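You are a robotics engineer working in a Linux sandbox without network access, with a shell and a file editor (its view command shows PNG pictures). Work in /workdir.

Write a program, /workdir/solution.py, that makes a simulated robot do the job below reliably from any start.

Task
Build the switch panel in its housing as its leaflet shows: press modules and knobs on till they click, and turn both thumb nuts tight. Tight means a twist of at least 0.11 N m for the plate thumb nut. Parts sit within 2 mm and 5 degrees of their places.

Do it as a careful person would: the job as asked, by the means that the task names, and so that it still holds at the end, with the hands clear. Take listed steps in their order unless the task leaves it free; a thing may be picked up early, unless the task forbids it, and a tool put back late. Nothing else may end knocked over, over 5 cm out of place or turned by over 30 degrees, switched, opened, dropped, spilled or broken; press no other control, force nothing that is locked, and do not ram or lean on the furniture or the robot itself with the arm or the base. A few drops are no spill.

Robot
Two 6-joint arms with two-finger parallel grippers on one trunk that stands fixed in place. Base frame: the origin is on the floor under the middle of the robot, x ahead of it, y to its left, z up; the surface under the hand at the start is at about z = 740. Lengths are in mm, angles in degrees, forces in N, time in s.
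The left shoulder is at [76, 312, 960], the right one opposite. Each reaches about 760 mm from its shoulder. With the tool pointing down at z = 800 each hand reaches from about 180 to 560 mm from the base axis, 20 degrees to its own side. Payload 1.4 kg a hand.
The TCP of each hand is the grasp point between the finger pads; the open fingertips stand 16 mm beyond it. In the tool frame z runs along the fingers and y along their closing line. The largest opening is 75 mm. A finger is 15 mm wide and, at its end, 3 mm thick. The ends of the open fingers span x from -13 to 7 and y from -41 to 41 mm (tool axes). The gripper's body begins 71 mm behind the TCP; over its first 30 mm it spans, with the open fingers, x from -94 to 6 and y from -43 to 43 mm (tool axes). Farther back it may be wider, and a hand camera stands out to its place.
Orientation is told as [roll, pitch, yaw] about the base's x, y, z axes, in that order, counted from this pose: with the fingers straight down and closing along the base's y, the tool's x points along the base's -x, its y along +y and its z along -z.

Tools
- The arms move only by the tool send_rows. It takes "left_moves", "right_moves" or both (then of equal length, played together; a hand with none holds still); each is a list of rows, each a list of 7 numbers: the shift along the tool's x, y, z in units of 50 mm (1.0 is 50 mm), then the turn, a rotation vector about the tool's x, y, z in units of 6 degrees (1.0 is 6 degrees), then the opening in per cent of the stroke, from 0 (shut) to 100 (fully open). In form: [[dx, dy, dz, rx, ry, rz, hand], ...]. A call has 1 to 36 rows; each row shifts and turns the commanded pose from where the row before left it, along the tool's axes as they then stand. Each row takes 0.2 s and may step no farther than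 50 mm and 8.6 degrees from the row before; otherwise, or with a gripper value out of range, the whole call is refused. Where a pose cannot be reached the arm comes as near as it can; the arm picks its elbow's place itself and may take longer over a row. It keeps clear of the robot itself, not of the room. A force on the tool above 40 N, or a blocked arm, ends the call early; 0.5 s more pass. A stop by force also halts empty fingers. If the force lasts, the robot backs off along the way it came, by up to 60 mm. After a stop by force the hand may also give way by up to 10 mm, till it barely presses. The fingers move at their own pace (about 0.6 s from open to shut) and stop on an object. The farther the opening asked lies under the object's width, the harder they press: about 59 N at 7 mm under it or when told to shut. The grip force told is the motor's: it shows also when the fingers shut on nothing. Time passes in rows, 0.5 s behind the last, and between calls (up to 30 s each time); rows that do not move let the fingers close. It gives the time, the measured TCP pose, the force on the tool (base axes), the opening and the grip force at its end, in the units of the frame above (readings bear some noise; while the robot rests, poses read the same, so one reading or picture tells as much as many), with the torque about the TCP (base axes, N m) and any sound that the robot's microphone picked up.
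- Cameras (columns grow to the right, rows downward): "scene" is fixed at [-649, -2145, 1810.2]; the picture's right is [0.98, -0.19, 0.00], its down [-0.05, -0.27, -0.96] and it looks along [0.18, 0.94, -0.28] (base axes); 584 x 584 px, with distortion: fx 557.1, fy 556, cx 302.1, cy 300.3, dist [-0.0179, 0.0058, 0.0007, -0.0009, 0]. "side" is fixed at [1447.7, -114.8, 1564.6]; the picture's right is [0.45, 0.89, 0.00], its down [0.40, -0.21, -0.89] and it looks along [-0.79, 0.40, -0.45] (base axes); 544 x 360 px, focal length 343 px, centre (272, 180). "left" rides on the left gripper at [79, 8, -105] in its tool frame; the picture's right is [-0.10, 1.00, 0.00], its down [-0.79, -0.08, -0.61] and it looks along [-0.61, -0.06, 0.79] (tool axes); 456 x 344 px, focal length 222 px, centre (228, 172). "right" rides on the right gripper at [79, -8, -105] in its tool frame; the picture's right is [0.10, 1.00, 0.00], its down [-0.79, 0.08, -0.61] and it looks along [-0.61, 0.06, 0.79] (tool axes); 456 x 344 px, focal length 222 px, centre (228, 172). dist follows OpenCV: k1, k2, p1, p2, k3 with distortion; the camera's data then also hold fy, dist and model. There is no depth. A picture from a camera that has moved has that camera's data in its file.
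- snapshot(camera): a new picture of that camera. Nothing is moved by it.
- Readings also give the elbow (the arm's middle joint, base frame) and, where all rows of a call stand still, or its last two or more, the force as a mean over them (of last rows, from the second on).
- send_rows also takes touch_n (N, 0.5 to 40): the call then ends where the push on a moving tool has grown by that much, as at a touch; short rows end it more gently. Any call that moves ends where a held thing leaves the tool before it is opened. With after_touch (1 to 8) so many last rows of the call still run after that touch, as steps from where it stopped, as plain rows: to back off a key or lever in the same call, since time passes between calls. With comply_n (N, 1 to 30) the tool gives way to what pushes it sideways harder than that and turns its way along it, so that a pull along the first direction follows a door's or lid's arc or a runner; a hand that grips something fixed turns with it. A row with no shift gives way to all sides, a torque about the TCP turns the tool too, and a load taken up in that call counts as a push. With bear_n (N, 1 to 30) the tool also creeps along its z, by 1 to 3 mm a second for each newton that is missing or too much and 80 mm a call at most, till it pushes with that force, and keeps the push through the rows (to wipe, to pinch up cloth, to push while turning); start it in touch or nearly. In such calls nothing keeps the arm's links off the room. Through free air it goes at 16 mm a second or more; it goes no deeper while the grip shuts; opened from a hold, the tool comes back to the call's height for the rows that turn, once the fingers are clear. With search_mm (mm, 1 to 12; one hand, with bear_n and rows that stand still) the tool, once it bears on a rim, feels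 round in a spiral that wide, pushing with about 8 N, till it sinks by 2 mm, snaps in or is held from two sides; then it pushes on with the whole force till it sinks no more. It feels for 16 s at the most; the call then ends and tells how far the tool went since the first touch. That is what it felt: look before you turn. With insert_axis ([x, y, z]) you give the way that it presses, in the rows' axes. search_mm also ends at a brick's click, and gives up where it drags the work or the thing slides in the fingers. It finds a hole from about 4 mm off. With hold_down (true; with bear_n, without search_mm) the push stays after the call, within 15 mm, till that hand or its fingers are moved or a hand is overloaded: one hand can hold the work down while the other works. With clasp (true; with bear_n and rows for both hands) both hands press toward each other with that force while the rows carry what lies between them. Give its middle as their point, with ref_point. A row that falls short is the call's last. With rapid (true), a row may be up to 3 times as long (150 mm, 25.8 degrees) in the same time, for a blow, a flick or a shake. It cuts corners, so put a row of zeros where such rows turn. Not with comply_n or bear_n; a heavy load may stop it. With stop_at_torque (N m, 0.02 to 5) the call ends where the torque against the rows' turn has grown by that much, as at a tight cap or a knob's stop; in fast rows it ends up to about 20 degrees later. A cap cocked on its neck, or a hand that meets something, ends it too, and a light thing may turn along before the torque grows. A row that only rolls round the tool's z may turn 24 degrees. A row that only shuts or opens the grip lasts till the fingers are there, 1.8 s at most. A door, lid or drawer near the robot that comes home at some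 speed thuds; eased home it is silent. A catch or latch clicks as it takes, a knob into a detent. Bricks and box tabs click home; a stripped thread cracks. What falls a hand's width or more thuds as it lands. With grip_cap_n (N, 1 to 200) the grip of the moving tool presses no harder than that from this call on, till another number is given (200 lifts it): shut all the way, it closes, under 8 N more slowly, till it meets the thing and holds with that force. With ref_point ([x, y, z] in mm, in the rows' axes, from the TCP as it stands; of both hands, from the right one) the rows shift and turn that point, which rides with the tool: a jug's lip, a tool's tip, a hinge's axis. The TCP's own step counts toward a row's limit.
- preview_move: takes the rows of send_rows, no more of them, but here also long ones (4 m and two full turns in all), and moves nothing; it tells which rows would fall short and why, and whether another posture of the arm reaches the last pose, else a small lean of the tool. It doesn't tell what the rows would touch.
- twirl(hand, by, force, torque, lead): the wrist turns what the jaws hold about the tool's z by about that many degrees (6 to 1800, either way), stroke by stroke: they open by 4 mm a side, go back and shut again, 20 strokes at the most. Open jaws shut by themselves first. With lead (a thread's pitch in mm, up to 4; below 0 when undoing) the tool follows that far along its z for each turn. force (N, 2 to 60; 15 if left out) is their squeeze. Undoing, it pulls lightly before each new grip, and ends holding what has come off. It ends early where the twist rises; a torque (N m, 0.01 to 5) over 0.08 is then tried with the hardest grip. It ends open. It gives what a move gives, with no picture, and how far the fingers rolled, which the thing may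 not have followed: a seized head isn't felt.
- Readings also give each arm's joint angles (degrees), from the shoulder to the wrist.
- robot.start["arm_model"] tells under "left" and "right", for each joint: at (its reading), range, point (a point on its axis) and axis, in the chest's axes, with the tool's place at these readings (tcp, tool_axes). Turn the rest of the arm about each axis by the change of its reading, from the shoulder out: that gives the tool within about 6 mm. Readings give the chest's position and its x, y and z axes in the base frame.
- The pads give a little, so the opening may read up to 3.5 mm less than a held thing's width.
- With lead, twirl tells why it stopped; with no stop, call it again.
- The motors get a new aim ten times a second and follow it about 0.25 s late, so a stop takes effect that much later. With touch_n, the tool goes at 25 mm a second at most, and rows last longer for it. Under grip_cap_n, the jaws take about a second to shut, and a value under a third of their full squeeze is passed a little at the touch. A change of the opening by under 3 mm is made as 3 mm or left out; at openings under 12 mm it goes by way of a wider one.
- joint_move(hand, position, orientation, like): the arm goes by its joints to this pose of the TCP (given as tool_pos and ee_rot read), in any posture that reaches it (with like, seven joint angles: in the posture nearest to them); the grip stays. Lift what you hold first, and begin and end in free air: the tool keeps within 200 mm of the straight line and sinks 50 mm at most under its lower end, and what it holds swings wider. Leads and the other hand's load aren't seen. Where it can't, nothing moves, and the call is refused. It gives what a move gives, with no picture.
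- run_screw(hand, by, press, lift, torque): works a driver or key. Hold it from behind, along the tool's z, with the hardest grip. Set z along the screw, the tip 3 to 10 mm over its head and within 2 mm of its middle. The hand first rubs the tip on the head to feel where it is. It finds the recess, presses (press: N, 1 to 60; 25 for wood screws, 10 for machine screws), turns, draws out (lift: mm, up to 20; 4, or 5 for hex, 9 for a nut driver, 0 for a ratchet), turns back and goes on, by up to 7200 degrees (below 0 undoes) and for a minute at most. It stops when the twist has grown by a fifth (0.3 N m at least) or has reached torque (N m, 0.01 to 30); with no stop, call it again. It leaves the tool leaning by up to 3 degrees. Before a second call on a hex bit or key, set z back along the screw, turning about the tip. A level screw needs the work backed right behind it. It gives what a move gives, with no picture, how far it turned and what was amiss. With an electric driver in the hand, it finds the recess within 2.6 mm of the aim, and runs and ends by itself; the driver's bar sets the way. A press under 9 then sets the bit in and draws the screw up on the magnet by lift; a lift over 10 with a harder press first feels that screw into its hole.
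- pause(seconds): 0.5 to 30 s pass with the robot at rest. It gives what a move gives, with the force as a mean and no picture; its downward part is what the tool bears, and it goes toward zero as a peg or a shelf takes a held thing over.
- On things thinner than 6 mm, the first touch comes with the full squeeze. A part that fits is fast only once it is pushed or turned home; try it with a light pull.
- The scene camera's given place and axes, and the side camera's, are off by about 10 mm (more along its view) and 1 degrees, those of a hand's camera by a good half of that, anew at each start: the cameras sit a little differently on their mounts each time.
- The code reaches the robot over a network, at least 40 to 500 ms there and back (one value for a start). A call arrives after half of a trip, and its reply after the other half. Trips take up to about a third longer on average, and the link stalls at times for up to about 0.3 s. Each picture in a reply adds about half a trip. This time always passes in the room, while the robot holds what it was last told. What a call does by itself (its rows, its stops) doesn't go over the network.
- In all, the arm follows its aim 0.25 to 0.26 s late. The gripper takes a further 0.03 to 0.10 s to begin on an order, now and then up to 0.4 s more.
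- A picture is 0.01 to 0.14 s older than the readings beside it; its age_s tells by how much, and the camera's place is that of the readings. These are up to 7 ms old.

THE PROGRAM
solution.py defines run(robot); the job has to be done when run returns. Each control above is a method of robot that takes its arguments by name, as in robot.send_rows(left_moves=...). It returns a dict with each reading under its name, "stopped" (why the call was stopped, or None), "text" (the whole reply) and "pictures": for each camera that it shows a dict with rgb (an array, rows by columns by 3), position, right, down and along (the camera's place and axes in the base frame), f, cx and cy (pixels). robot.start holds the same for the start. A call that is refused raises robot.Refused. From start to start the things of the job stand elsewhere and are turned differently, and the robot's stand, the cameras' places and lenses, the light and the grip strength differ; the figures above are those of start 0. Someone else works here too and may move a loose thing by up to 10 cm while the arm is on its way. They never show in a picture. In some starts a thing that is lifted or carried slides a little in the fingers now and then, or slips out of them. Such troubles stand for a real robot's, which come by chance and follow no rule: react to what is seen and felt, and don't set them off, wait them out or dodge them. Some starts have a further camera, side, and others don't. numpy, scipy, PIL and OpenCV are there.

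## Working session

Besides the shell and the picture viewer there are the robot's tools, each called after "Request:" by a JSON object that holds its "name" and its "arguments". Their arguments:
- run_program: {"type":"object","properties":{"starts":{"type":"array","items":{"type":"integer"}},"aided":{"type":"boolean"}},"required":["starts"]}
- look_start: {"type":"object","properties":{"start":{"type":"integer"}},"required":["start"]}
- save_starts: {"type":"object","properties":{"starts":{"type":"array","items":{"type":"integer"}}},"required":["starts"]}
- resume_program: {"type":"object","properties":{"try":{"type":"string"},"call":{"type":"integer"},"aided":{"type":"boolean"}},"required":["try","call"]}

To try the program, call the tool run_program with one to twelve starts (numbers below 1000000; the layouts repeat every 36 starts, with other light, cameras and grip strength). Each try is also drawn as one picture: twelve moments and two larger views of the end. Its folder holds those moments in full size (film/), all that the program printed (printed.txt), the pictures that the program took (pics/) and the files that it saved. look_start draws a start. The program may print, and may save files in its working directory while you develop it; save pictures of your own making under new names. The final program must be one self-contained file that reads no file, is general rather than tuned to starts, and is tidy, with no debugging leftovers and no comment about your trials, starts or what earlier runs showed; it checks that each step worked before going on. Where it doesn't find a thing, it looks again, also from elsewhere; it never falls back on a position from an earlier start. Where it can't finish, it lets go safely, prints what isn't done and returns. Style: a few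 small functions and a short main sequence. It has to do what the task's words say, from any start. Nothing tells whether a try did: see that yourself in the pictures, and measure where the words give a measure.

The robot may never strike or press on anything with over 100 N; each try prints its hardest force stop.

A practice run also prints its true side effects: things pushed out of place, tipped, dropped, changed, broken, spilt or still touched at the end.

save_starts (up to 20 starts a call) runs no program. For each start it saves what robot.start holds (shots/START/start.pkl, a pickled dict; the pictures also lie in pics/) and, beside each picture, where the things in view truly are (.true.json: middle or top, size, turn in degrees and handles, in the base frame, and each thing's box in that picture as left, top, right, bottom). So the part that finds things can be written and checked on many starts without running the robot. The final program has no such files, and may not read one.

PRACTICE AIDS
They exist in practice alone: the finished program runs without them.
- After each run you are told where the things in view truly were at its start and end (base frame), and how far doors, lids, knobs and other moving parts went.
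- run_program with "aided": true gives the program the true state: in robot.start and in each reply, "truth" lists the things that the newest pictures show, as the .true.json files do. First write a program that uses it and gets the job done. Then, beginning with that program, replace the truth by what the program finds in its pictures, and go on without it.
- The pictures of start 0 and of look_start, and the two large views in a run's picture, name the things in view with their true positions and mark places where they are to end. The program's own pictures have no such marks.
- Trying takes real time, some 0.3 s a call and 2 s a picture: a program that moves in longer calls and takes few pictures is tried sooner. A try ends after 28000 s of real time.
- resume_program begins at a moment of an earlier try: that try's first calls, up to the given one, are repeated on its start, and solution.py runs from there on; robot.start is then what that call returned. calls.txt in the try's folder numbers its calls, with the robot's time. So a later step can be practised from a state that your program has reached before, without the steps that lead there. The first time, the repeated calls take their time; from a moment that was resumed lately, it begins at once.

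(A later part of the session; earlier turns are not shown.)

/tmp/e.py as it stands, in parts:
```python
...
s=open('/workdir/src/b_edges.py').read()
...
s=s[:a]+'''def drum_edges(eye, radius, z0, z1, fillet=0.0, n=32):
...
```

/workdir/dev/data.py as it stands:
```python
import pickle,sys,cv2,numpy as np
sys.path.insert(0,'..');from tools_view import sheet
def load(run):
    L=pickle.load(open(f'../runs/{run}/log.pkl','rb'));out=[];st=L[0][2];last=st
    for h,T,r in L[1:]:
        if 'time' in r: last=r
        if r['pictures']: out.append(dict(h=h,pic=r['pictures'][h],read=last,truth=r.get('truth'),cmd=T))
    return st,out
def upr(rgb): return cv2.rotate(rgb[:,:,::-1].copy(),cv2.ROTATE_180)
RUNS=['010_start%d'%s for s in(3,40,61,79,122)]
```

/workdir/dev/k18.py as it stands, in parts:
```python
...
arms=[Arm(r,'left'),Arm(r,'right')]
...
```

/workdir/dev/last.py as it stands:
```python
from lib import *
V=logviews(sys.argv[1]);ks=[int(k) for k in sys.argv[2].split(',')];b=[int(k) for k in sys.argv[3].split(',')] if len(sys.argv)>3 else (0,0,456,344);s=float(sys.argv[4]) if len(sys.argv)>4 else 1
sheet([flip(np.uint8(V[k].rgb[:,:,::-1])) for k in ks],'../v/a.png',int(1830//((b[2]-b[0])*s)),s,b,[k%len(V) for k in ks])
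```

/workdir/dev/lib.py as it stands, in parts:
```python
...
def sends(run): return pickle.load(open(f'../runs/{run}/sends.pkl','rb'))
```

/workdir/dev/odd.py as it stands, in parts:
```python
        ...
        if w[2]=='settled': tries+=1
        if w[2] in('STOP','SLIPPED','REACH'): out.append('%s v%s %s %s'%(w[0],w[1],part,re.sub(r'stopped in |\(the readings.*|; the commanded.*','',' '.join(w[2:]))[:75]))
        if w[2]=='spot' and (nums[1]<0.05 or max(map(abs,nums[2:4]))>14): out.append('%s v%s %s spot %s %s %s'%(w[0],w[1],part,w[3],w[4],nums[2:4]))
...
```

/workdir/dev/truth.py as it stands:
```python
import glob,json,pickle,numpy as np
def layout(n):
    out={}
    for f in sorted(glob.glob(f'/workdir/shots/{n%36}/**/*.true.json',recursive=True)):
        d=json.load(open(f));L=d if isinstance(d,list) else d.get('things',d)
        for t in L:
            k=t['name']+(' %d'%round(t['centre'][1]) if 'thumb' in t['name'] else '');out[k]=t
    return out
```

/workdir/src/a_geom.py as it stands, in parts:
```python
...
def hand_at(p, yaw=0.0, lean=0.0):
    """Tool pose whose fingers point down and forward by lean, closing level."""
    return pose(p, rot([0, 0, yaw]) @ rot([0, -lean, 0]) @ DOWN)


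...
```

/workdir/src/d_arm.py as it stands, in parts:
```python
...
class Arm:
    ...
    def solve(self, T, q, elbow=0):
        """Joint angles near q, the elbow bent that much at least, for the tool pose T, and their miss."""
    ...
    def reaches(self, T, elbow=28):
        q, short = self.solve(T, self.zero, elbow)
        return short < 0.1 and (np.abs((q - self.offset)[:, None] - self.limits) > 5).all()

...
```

```bash
cd /workdir; for r in 1018; do echo == $r; awk '/DROPPED/{p=1} p' runs/036_start$r/notes.txt | grep -E "DROPPED|FAILED|STOP|righting|pressed|SLIP" | cut -c1-170 | sed 's/module//; s/stopped in //; s/; the commanded.*\[/ [/' ; done
```

```text
== 1018
  95  18 DROPPED blue  0.59 [-72.2 24.3 100.1] [([539.0, -2.0, 795.0], -21.0, 85, [780.0, 811.0]), ([420.0, -147.0, 756.0], -87.0, 0, [748.0, 765.0])]
 105  20 FAILED the blue  lies where no hand can take it
 131  23 DROPPED white  0.59 [-27.3 85.2 93.4] [([562.0, 159.0, 753.0], -155.0, 85, [738.0, 768.0])]
 197  36 righting left 43 180.00 -0.22 -> [423.7 344.9 755.7] 95.00 -90.00
 277  50 righting left 43 85.00 -64.81 -> [418.6 344.9 751.3] 85.00 -90.00
 362  53 righting left 43 85.00 -90.33 -> [438.5 344.9 742.9] 15.00 -90.00
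 384  56 STOP None [-2. 0.5 -3.1]
 385  56 STOP None [3.8 0.7 -3.5]
 473  61 pressed -6.02 [0.1 0.4 -0.6 -0.3 -0.4 0.2] {'snap'}
 512  64 DROPPED black  0.00 [29.7 161.3 112.3] [([585.0, 155.0, 753.0], -80.0, 85, [738.0, 769.0]), ([423.0, -94.0, 756.0], -87.0, 0, [748.0, 765.0]), ([470.0, -53
 593  77 righting left 43 85.18 7.87 -> [421.2 185.6 751.3] 85.00 90.00
 653  80 STOP None [6.6 -0.9 6.8]
 655  80 STOP None [11.9 -3. 7.1]
 678  84 FAILED the black  lies where no hand can take it
 721  88 DROPPED green  0.52 [-119.7 124.8 80.6] [([493.0, 140.0, 760.0], -60.0, 0, [740.0, 781.0])]
 984 103 STOP row 4 (left hand): the force on the tool passed its limit at 40 N (the readings are from after the  [-2.3 2.1 1.1]
 986 103 STOP row 9 (left hand): the force on the tool passed its limit at 41 N (the readings are from after the  [-8.4 7. -0.1]
 991 103 STOP row 3 (left hand): the force on the tool passed its limit at 40 N (the readings are from after the  [-2.7 3.3 1.4]
 994 104 STOP row 10 (left hand): the force on the tool passed its limit at 40 N (the readings are from after the [-6.2 5.4 0.4]
 996 104 STOP row 10 (left hand): the force on the tool passed its limit at 40 N (the readings are from after the [-5.1 3.8 1.3]
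1000 104 STOP row 10 (left hand): the force on the tool passed its limit at 40 N (the readings are from after the [-4.1 4.1 2.5]
1005 104 STOP row 3 (left hand): the force on the tool passed its limit at 40 N (the readings are from after the  [-2.6 2.2 2. ]
1008 105 STOP row 10 (left hand): the force on the tool passed its limit at 40 N (the readings are from after the [-6.8 6. 0.2]
1010 105 STOP row 10 (left hand): the force on the tool passed its limit at 40 N (the readings are from after the [-3.8 2.9 1.6]
1014 105 STOP row 8 (left hand): the force on the tool passed its limit at 43 N (the readings are from after the  [-8.9 6.6 0. ]
1017 105 STOP row 11 (left hand): the force on the tool passed its limit at 40 N (the readings are from after the [-4.9 3.8 1.7]
1020 106 STOP row 10 (left hand): the force on the tool passed its limit at 44 N (the readings are from after the [-5.4 5.4 1.2]
1022 106 STOP row 9 (left hand): the force on the tool passed its limit at 40 N (the readings are from after the  [-5.3 4.2 2.2]
1029 106 STOP row 13 (left hand): the force on the tool passed its limit at 81 N (the readings are from after the [-0.3 0.2 3.3]
1050 106 STOP row 1 (left hand): the force on the tool passed its limit at 194 N (the readings are from after the [3.2 0.3 3.8]
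1052 106 STOP row 7 (left hand): the force on the tool passed its limit at 40 N (the readings are from after the  [1.9 1.6 3.3]
1314 115 STOP row 4 (right hand): the arm was blocked [-3.6 -2.6 2.1]
1318 116 STOP row 11 (right hand): the arm was blocked [-8. -4.8 2.2]
1322 116 STOP row 3 (right hand): the force on the tool passed its limit at 40 N (the readings are from after the [-9. -6.9 1.4]
1325 116 STOP row 12 (right hand): the arm was blocked [-2.7 -2.3 2.9]
1329 116 STOP row 11 (right hand): the arm was blocked [-9.2 -6.7 1. ]
1333 117 STOP row 11 (right hand): the arm was blocked [-5.9 -5.1 0.8]
1337 117 STOP row 3 (right hand): the force on the tool passed its limit at 40 N (the readings are from after the [-8.9 -6.8 0.8]
1340 117 STOP row 12 (right hand): the arm was blocked [-6. -5. 1.]
1344 117 STOP row 11 (right hand): the arm was blocked [-4.3 -2.9 2.7]
1348 118 STOP row 11 (right hand): the arm was blocked [-7.1 -5.2 1. ]
1351 118 STOP row 3 (right hand): the force on the tool passed its limit at 40 N (the readings are from after the [-9.8 -7.6 1. ]
1356 118 STOP row 9 (right hand): the force on the tool passed its limit at 93 N (the readings are from after the [-2.6 -1.2 0.9]
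1378 118 STOP row 2 (right hand): the force on the tool passed its limit at 329 N (the readings are from after th [3.4 4.2 4.3]
1386 118 STOP row 4 (right hand): the arm was blocked (arm near the robot's body) [-2.1 -1.3 -0.5]
1389 119 STOP None [1.7 1. 0.4]
1389 119 righting left 23 177.73 35.53 -> [481.9 284.7 765.4] 93.10 -0.28
1392 119 STOP None [1.7 1.3 0.2]
1394 119 STOP None [4. -0.6 0.2]
1404 120 STOP None [13.3 -0.9 -8.1]
1409 120 STOP None [3. 0.5 1.7]
1412 120 STOP None [-5.2 -2.6 -0.5]
1417 122 righting left 23 2.27 36.41 -> [496.6 284.5 740.7] 1.92 -0.00
1426 122 STOP None [-4. 4.3 0.4]
1429 123 STOP None [-3.8 4.8 1.2]
1431 123 STOP None [-0.1 0. -2.2]
1432 123 STOP None [-3.8 5.1 0.8]
1434 123 STOP None [0.2 0. -2.3]
1434 124 righting left 23 0.36 36.16 -> [495.9 284.6 740. ] 0.00 180.00
1445 124 STOP None [-0.6 1.4 3.5]
1448 125 STOP None [0.5 0.9 3. ]
1448 125 righting left 23 0.36 37.24 -> [495.9 284.6 740. ] 0.00 180.00
1453 125 STOP None [0.7 0.6 0.1]
1457 126 STOP stopped (left hand): the arm was blocked (arm near the robot's body) [0.8 0.6 0.8]
1457 126 righting left 23 0.36 37.11 -> [495.9 284.6 740. ] 0.00 -180.00
1462 126 STOP None [1.4 -0.6 0.1]
1466 127 STOP None [5.5 6.1 -4.9]
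1466 127 righting left 23 0.36 37.13 -> [495.9 284.6 740. ] 0.00 -0.00
1472 127 STOP stopped (left hand): the arm was blocked (hand on the robot's body) [-0.7 -0.5 0.1]
1478 128 STOP None [-5.9 5.5 1.1]
1478 128 righting left 23 0.36 37.67 -> [495.9 284.6 740. ] 0.00 -0.00
1484 128 STOP None [-1.4 1.9 2.7]
1490 129 STOP None [-1.4 3.2 1.6]
1490 129 righting left 23 0.36 36.48 -> [495.9 284.6 740. ] 0.00 -180.00
1496 129 STOP None [1.9 -1.3 2. ]
1502 130 STOP None [2.1 -1.6 0.5]
1502 130 righting left 23 0.36 36.81 -> [495.9 284.6 740. ] 0.00 -180.00
1507 130 STOP None [0.5 0.6 0. ]
1513 131 STOP None [-0.1 0.2 0.5]
1513 131 FAILED the green  could not be picked up
1520 131 STOP None [-6.7 3.5 2. ]
1538 134 STOP row 19 (left hand): the force on the tool passed its limit at 40 N (the readings are from after the [-0.6 -0.4 1.9]
1702 153 STOP None [-5.1 -3.2 0.4]
1704 154 STOP None [3.7 0.5 0.6]
1761 167 STOP None [-6.8 -4.3 -0.8]
1764 168 STOP None [3.3 -0.2 1.2]
1861 186 STOP None [-6.4 -4.1 -0.8]
1864 187 STOP None [2.6 0.7 2.1]
1915 200 STOP None [-5.4 -3.2 -1.8]
1918 201 STOP None [3.8 0. 0.9]
1997 219 FAILED the yellow  could not be picked up
2050 225 DROPPED red  0.34 [-40.2 190.9 102.9] [([529.0, 233.0, 760.0], -91.0, 0, [740.0, 781.0])]
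2116 232 pressed -2.99 [2.3 0.1 0.3 0.1 0.2 -0.3] {'snap'}
```

```bash
cd /workdir; awk '$1>=721 && $1<=992' runs/036_start1018/notes.txt | cut -c1-130 | sed 's/module//; s/stopped in //; s/; the commanded.*\[/ [/' | head -50; echo; awk '$1>=1497 && $1<=1560' runs/036_start1010/notes.txt | cut -c1-130; echo;  awk '$1>=99 && $1<=135' runs/036_start1015/notes.txt | cut -c1-130;
```

```text
 721  88 DROPPED green  0.52 [-119.7 124.8 80.6] [([493.0, 140.0, 760.0], -60.0, 0, [740.0, 781.0])]
 721  88 ===== green 
 724  89 survey green  0.06 [-75.2 109. -1. ] -105.23 179.69
 727  90 survey green  0.25 [-66.5 111.3 -47.8] 31.62 0.31
 731  91 survey green  0.32 [-67.4 109.5 -45.8] 29.03 0.31
 736  92 spot 65 0.36 [0.1 1.9 0.3 -0. 0. 1.3] 0.31
 740  93 spot 30 0.35 [0. 0.2 0.1 -0. -0. -0. ] 0.31
 749  93 down 1 [-0.1 -0.1 -0.9 0.4 0.5 0.3] tilt 32.00
 749  94 spot 0 0.32 [-0.8 -0.5 0.5 -0. -0. -0.4] 0.31
 749  94 settle 0
 755  94 shut left 25.50
 761  95 spot 65 0.35 [1.2 1.6 0. 0. -0. 1.3] 0.31
 765  96 spot 30 0.33 [-0.8 -1.6 -0.4 -0. -0. -1. ] 0.31
 773  96 down 1 [-1.5 0.6 0.4 0.4 1.1 0.2] tilt 32.00
 773  97 spot 0 0.32 [-1. 0.2 0.7 -0. 0. -0.1] 0.31
 773  97 settle 0
 779  97 shut left 20.00
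 784  98 measure 0.87 [0.6 0.9 -0.5 0.1 -0.1 0. ] 0.93 [0.9 2.6 -1.6 -0.2 0. 0.3] off [1.9 0.4 49. -0.2 -0.5 -0.1]
 805  99 SLID 0.79 0.94 [0.6 0.5 0.3 1.3 -1.9 -0. ]
 805  99 measure 0.94 [0.6 0.5 0.3 1.3 -1.9 -0. ] 0.93 [-0.7 -0.9 -2.5 -0.1 0.3 0. ] off [6.3 -1.7 49.4 0.9 -2.4 0.1]
 824  99 settled 0.50 0.00 99 99 [15.2 -0.7 47.1 -0.1 -2.4 0.8]
 825  99  landed [16.1 -1.3 22.7 0.1 -2.2 0.8]
 826  99  stir 0 [15.6 -0.3 21.7 0.3 -2.1 0.9]
 847 100 measure 0.75 [0.4 -0.1 -0.1 -0.2 0. 0.1] 0.94 [-5.5 -3.9 -1.4 -0.1 0.8 -0.9] off [21.5 2.1 48.5 -0.6 -3.2 1.9]
 865 100 settled -0.50 0.00 99 99 [16.6 2.6 41.3 0.8 -2.7 1.4]
 867 100  landed [18.9 2.6 16.6 1.1 -2.7 1.6]
 868 100  stir 0 [17.5 4.7 14.1 1.9 -2.2 1.7]
 889 101 measure 0.75 [-0.1 -0.2 0.1 -0.2 0. 0.1] 0.92 [-1.4 -3.6 0.7 -0.3 0.8 -0.3] off [20.4 1.1 48.8 -0.5 -5. 1. ]
 908 101 settled 1.50 0.00 99 99 [14.3 3.2 39. 0.2 -2. 1.1]
 909 101  landed [16.7 2.6 15.5 0.4 -1.7 1.2]
 910 101  stir 0 [15.2 3.9 13.5 0.7 -1.4 1.2]
 931 102 measure 0.79 [0.3 0.1 0. -0.1 0. 0.1] 0.94 [-1.8 0.5 -1.9 -0.3 1.2 -0.1] off [18.1 0.5 48.7 -0.5 -3.8 0.8]
 949 102 settled 0.50 0.70 99 99 [11.2 3.1 39. -0.1 -2.4 0.9]
 950 102  landed [12.8 1.9 14.5 -0. -2.2 0.9]
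 952 102  stir 0 [12.4 2.4 13.9 0.2 -2. 0.9]
 972 103 measure 0.79 [0.3 -0.1 -0.4 -0.2 -0. -0. ] 0.97 [-2.3 -0.9 -2.1 -0.2 1.5 -0.2] off [15.1 -0.6 48.1 -0.9 -3. 0.4]
 984 103 STOP row 4 (left hand): the force on the tool passed its limit at 40 N (the readings are from after the  [-2.3
 984 103 settled 0.50 -0.70 99 99 [18.9 0.4 53.2 -0.4 -3.3 1.1]
 986 103 STOP row 9 (left hand): the force on the tool passed its limit at 41 N (the readings are from after the  [-8.4
 986 103  landed [18.3 1.2 26.9 -0.2 -3.1 1.1]
 987 103  stir 0 [19.3 2. 28.7 -0.2 -3.3 1.2]
 991 103 STOP row 3 (left hand): the force on the tool passed its limit at 40 N (the readings are from after the  [-2.7
 991 104 measure 0.77 [0.2 -0.1 -0.1 -0.1 -0. -0. ] 0.63 [2.1 1.8 6.8 -0.3 0.5 0.6] off [17.5 -1.4 47.8 -1.2 -3.4 0.6]

1497 182 pressed -3.82 [0.8 0.3 2.1 -0. -0.2 -0.3] {'snap'}
1506 183 spot 65 0.11 [19.3 7.6 0.7 0.1 -0.1 2. ] 0.08
1508 184 spot 30 0.21 [0.6 0.8 0.6 -0. 0. 0.2] 0.08
1517 184 down 2 [-2.1 -0.1 -1. 0.5 1.1 0.4] tilt 32.00
1518 185 spot 0 -0.08 [20.3 13.4 2. -0. 0. 0.4] 0.08
1526 186 survey red module 0.15 [76.9 153.1 -44.6] 32.74 0.08
1531 187 spot 65 0.25 [0.2 4.1 1.1 0. 0. 0.6] 0.08
1534 188 spot 30 0.20 [0.4 0.5 0.2 -0. -0. 0. ] 0.08
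1541 188 down 1 [-2.4 0.5 -5.2 0.4 1.3 0.4] tilt 35.00
1546 189 spot 0 -0.18 [14.3 7.9 2.6 -0. -0. -0.2] 0.08
1553 190 survey red module 0.20 [77.2 152.8 -45.4] 33.16 0.08
1558 191 spot 65 0.23 [-0.4 4.1 1.8 0. -0. 0.2] 0.08
1560 192 spot 30 0.19 [-0.1 0.5 0.2 -0. 0. -0.3] 0.08

  99  19 survey blue module 0.48 [-167.8 94.4 -35.4] 23.08 85.00
  99  19 righting left 43 85.00 23.08 -> [428.9 341.8 742.9] 15.00 90.00
 106  20 spot 65 0.27 [2.5 -0.9 3.6 0. 0. 0.5] 85.00
 110  21 spot 30 -0.35 [-0.7 -0.6 0. -0. -0. 0.8] 85.00
 116  22 survey blue module 0.41 [-167.4 96.9 -35.1] 23.65 85.00
 116  22 righting left 43 85.00 23.65 -> [428.9 341.8 742.9] 15.00 90.00
 123  23 spot 65 0.24 [1.9 -3.6 3.2 0. 0. -0.2] 85.00
 128  24 spot 30 -0.40 [-1.3 -0.8 0.6 -0. -0. -2.3] 85.00
 134  25 survey blue module 0.46 [-167.5 97.2 -34.8] 23.65 85.00
 134  25 righting left 43 85.00 23.65 -> [428.9 341.8 742.9] 15.00 90.00
```

View /workdir/runs/036_start1018/film.png

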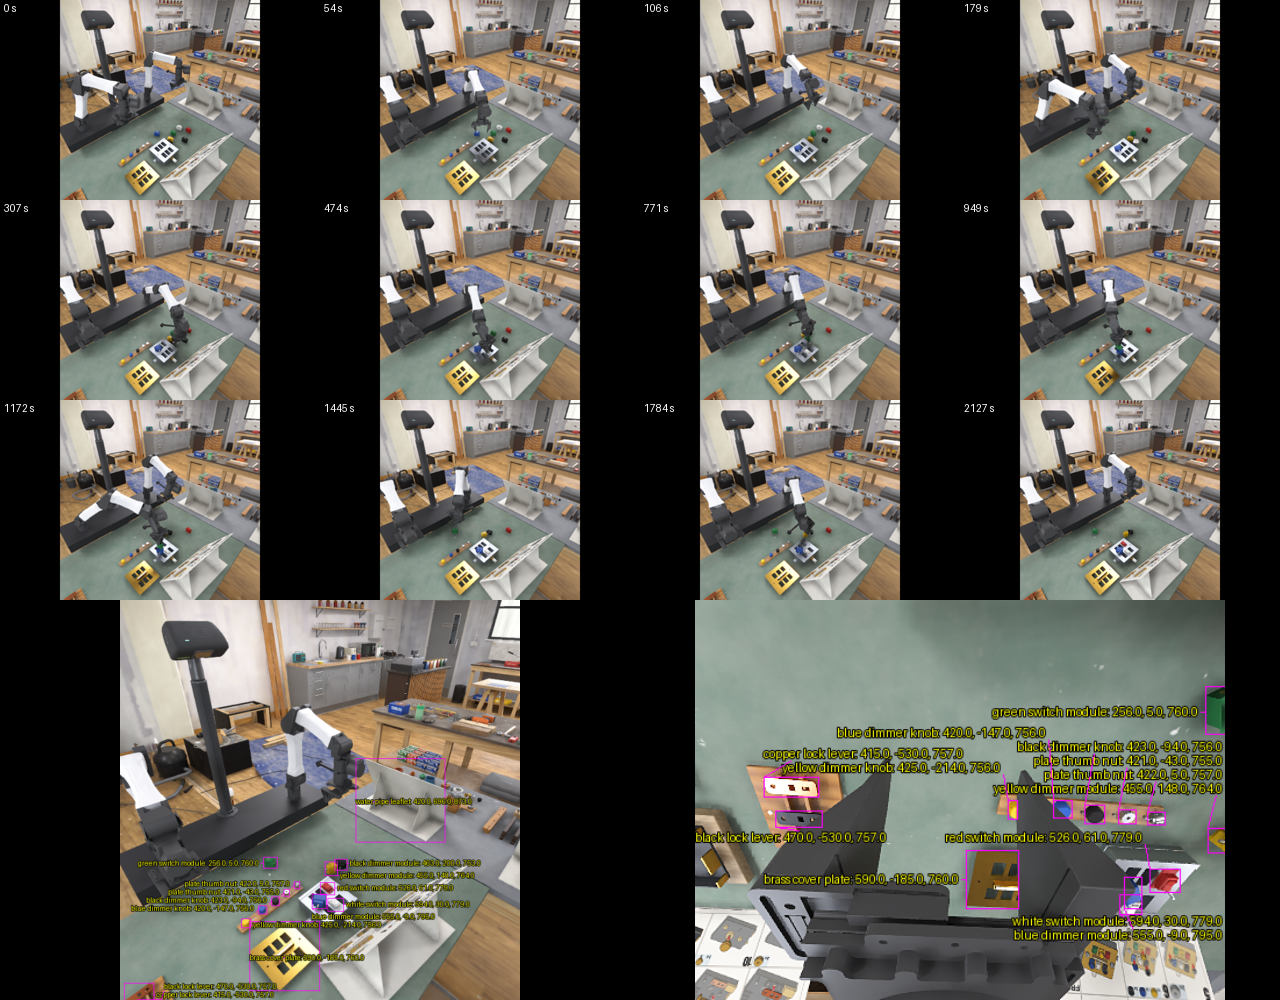

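```bash
cd /workdir; awk '$1>=136 && $1<=240' runs/036_start1010/notes.txt | cut -c1-130 | head -24; cd dev; python last.py 036_start1015 20,21 >/dev/null; cp ../v/a.png ../v/b.png; python last.py 036_start1010 25,26,30,31,63,65,74,75; python -c "
import cv2,numpy as np
a,b=cv2.imread('../v/a.png'),cv2.imread('../v/b.png');b=cv2.copyMakeBorder(b,0,0,0,a.shape[1]-b.shape[1],0) if b.shape[1]<a.shape[1] else b;cv2.imwrite('../v/a.png',np.vstack([b,a]))"
```

```text
 136  24 survey blue module 0.42 [-28.2 -1.4 10.7] -5.67 85.00
 136  24 righting left 43 85.00 -5.67 -> [514.8 359.3 751.3] 85.00 -90.00
 147  25 spot 65 -0.02 [-9.2 -29.5 9. -118.6 12.6 119.6] 82.20
 168  27 survey blue module 0.07 [-9.5 15.5 -24.5] 9.42 82.20
 178  29 survey blue module 0.34 [-30.5 12.1 9.8] 2.35 85.00
 178  29 righting left 43 85.00 2.35 -> [479.3 359.3 751.3] 85.00 90.00
 189  30 spot 65 0.24 [4. -2.4 2.7 -0. -0. -0.4] 85.00
 194  31 spot 30 0.25 [1.8 0.3 0.7 -0. -0. 0.2] 85.00
 213  31 down 6 [0.7 -0.1 7.6 -0.2 -0.4 0. ] tilt 20.00
 219  32 spot 0 -0.07 [-2.5 -2.6 0.4 0. 0. -0.7] 85.00
 237  34 survey blue module 0.01 [-8.6 -11.7 -21.1] 83.58 82.20
```

View /workdir/v/a.png

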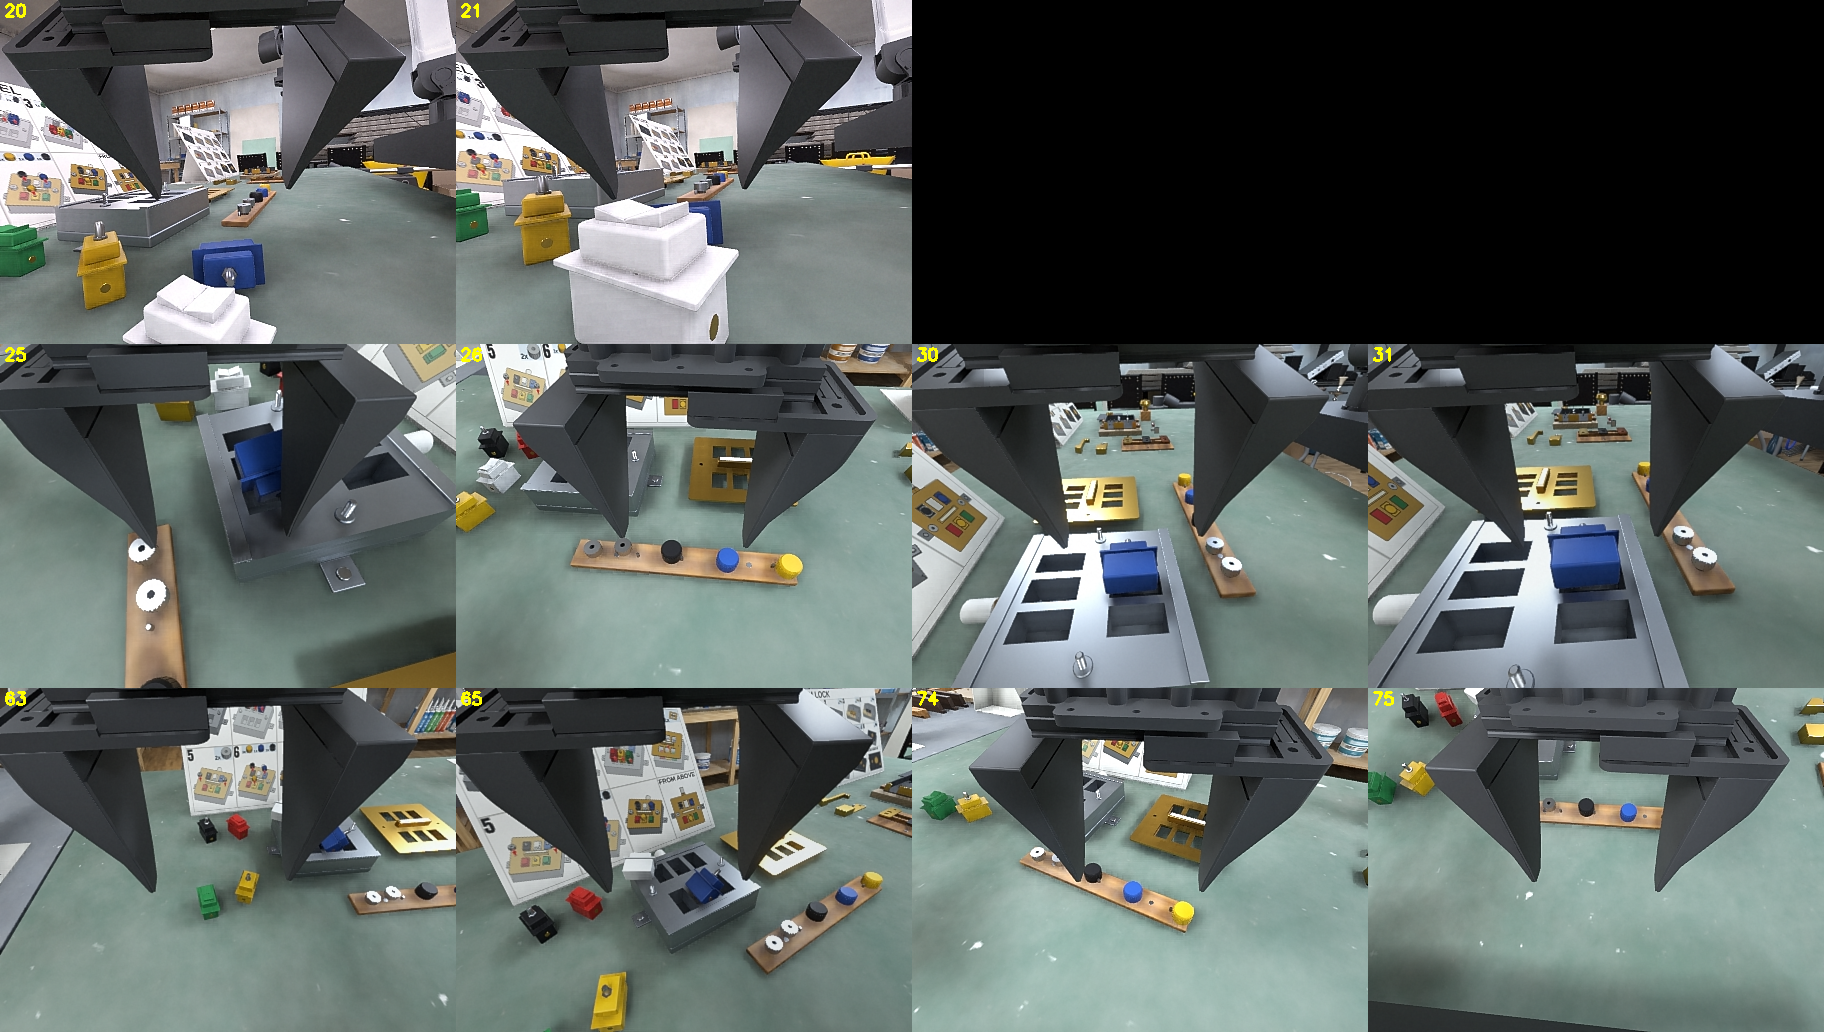

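```bash
cd /workdir/dev; cat > k20.py <<'E'
from k18 import *
a=arms[0]
for lean in (-40,-35,-30,-25,45,50):
  for z in (765,875):
    print(lean,z,' | '.join(''.join('#' if a.reaches(hand_at((x,y,z),np.degrees(np.arctan2(y-312,x-76)),lean),28) else '.' for x in range(300,600,20)) for y in (180,312,420)), a.solve(hand_at((440,312,z),0,lean),a.zero)[0].round())
E
python k20.py; grep -h -B1 -A3 "STOP None" ../runs/036_start1018/notes.txt | head -20 | cut -c1-140
```

```text
-40 765 ##............. | ###............ | ##............. [-1. 94.  7. 88. 91. -1.]
-40 875 ............... | ............... | ............... [-1. 71. 24. 83. 91. -1.]
-35 765 ###............ | ####........... | ###............ [-1. 93.  9. 88. 91. -1.]
-35 875 ............... | ............... | ............... [-1. 70. 25. 84. 91. -1.]
-30 765 ####........... | ######......... | ####........... [-1. 87. 19. 88. 91. -1.]
-30 875 ............... | ##............. | ............... [-1. 69. 26. 87. 91. -1.]
-25 765 ######......... | #######........ | ######......... [-1. 76. 41. 88. 91. -1.]
-25 875 ##............. | ###............ | ##............. [-1. 68. 26. 88. 91. -1.]
45 765 ############### | ..############# | ############### [ -2.  27. 143. -35.  88.  -2.]
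45 875 ############### | ############### | ############### [ -2.   4. 136.  -4.  88.  -2.]
50 765 .############## | ...############ | .############## [ -2.  28. 147. -45.  88.  -2.]
50 875 ############### | ############### | ############### [ -2.   2. 141. -13.  88.  -2.]
 383  56 shut left 47.00
 384  56 STOP None [-2. 0.5 -3.1]
 384  56 REACH
 385  56 STOP None [3.8 0.7 -3.5]
 385  56 REACH
 414  57 spot 65 0.28 [-6.1 -5.1 -0.7 0. -0.2 0.6] 0.00
 418  58 spot 30 0.34 [0.9 -0.7 -1.1 -0. -0. 0.5] 0.00
--
 648  80 spot 0 -0.10 [-20.3 6.4 -1.2 0. 0. -9.5] 85.13
 653  80 STOP None [6.6 -0.9 6.8]
 653  80 REACH
 655  80 STOP None [11.9 -3. 7.1]
 655  80 REACH
 659  81 survey black module 0.00 [-125.9 170.8 -31.4] 56.38 85.30
 663  82 survey black module 0.29 [-108.5 185.1 -35.1] 14.96 85.21
--
1386 119 spot 65 0.08 [-54. -52.5 48. -90.4 154.8 -0.4] 177.73
1389 119 STOP None [1.7 1. 0.4]
1389 119 REACH
1389 119 righting left 23 177.73 35.53 -> [481.9 284.7 765.4] 93.10 -0.28
```

```bash
cd /workdir/dev; python - <<'E'
from lib import *
C=np.array([s['centre'] for r in ('031_start1009','031_start1012','030_start169','035_start1010','033_start1020') for s in sends(r)]);B=np.array([s['band'] for r in ('031_start1009','031_start1012','030_start169','035_start1010','033_start1020') for s in sends(r)])
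print(np.percentile(C,[0,1,50,99,100],axis=0));print(np.percentile(B,[0,1,50,99,100],axis=0))
S=sends('036_start1018');print([ (s['time'],s['centre'],s['band']) for s in S if 1025<s['time']<1030][0])
E
awk '$1>=967 && $1<=1017' ../runs/036_start1010/notes.txt | cut -c1-140
```

```text
[[-0.37 -0.73 -0.63 -0.96 -0.78 -0.4 ]
 [-0.24 -0.61 -0.63 -0.61 -0.21 -0.17]
 [ 0.01 -0.15 -0.28 -0.08  0.05 -0.01]
 [ 0.16  1.36  0.19  1.62  0.24  0.14]
 [ 0.18  1.45  0.19  1.9   0.41  0.22]]
[[0.1  0.64 0.43 0.1  0.42 0.35]
 [0.17 0.73 0.51 0.13 0.47 0.39]
 [0.27 1.4  0.85 0.71 0.62 0.61]
 [0.45 1.65 1.14 1.23 1.03 0.76]
 [0.51 1.77 1.22 1.26 1.23 0.85]]
(1026.0, array([  3.56,  10.61,   3.17,   4.29, -17.51,   2.54]), array([2.5 , 2.13, 2.45, 1.44, 2.5 , 0.76]))
 967 150 shut left 20.20
 973 151 measure 0.75 [0.1 0.1 1.1 0.2 -0. 0.1] 0.67 [-0.3 1.6 0.2 0.1 -0. 0.2] off [-5.2 -2.8 27.8 0.1 1.5 -0.8]
 979 152 measure 0.80 [1.1 -0.1 -0.3 0.1 -0.1 0.1] 0.65 [0.5 -0.3 2.2 0.1 -0.3 -0.1] off [3. -0.2 27.1 -0.3 0.5 -0.2]
 983 152 settled 0.50 0.00 2 2 [0.9 -0.2 26.8 -0.9 0.9 0.6]
 984 152  landed [0.8 -0.2 -1.2 -0.8 1. 0.6]
 986 152  stir 0 [1.6 -0.6 -3. -0.9 0.8 0.7]
 988 152  stir 1 [3. -0.6 -2.6 -0.9 0.5 0.8]
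 991 152  stir 2 [3.4 -0.8 -2.3 -0.9 0.5 0.8]
 993 152  stir 3 [6.1 -2.1 -1.9 -1.2 0.1 0.8]
 998 153 measure 0.75 [-0.2 0.2 0.1 0.1 -0.1 -0. ] 0.70 [-0.2 -0.6 0.5 0.1 -0.3 0. ] off [0.8 -1. 31.2 -0.5 0.4 -0.6]
 998 153 settled -0.50 0.00 2 0 [0.8 -1. 31.2 -0.5 0.4 -0.6]
1000 153  landed [-2.1 0.5 -4.5 -0.1 1.2 -0.6]
1002 153  stir 0 [-2. 0.7 -10.3 0.1 1.4 -0.5]
1004 153  press 8 [-1.1 0.4 3.8 -0. 0.5 -0. ] [-1.5 -0.1 9.5] set()
1006 153  press 13 [-2. -0.1 1.6 0.2 0.2 0. ] [0.9 -0.7 14.2] set()
1008 153  press 18 [-4.5 0.3 -2.3 0.4 0.5 -0.1] [-0.9 1.8 17.1] set()
1009 153  press 23 [-6.6 0.4 -6.4 0.5 1. -0.3] [-3.4 2.2 20.3] set()
1011 153  press 28 [-10.2 2. -13.8 0.9 1.9 -0.4] [-0.1 0.7 23.7] set()
1013 153 STOP stopped in row 4 (left hand): the arm was blocked; the commanded pose is now the measured one [-7. 5.1 3.2]
1013 153   ['heard: snap']
1013 153  press 32 [-2.7 -1.8 -3.8 -0.3 -0.3 -0.2] [-7. 5.1 3.2] {'snap'}
1017 153 pressed -3.78 [-1.4 -1.4 -2.5 0. 0.3 -0.1] {'snap'}
```

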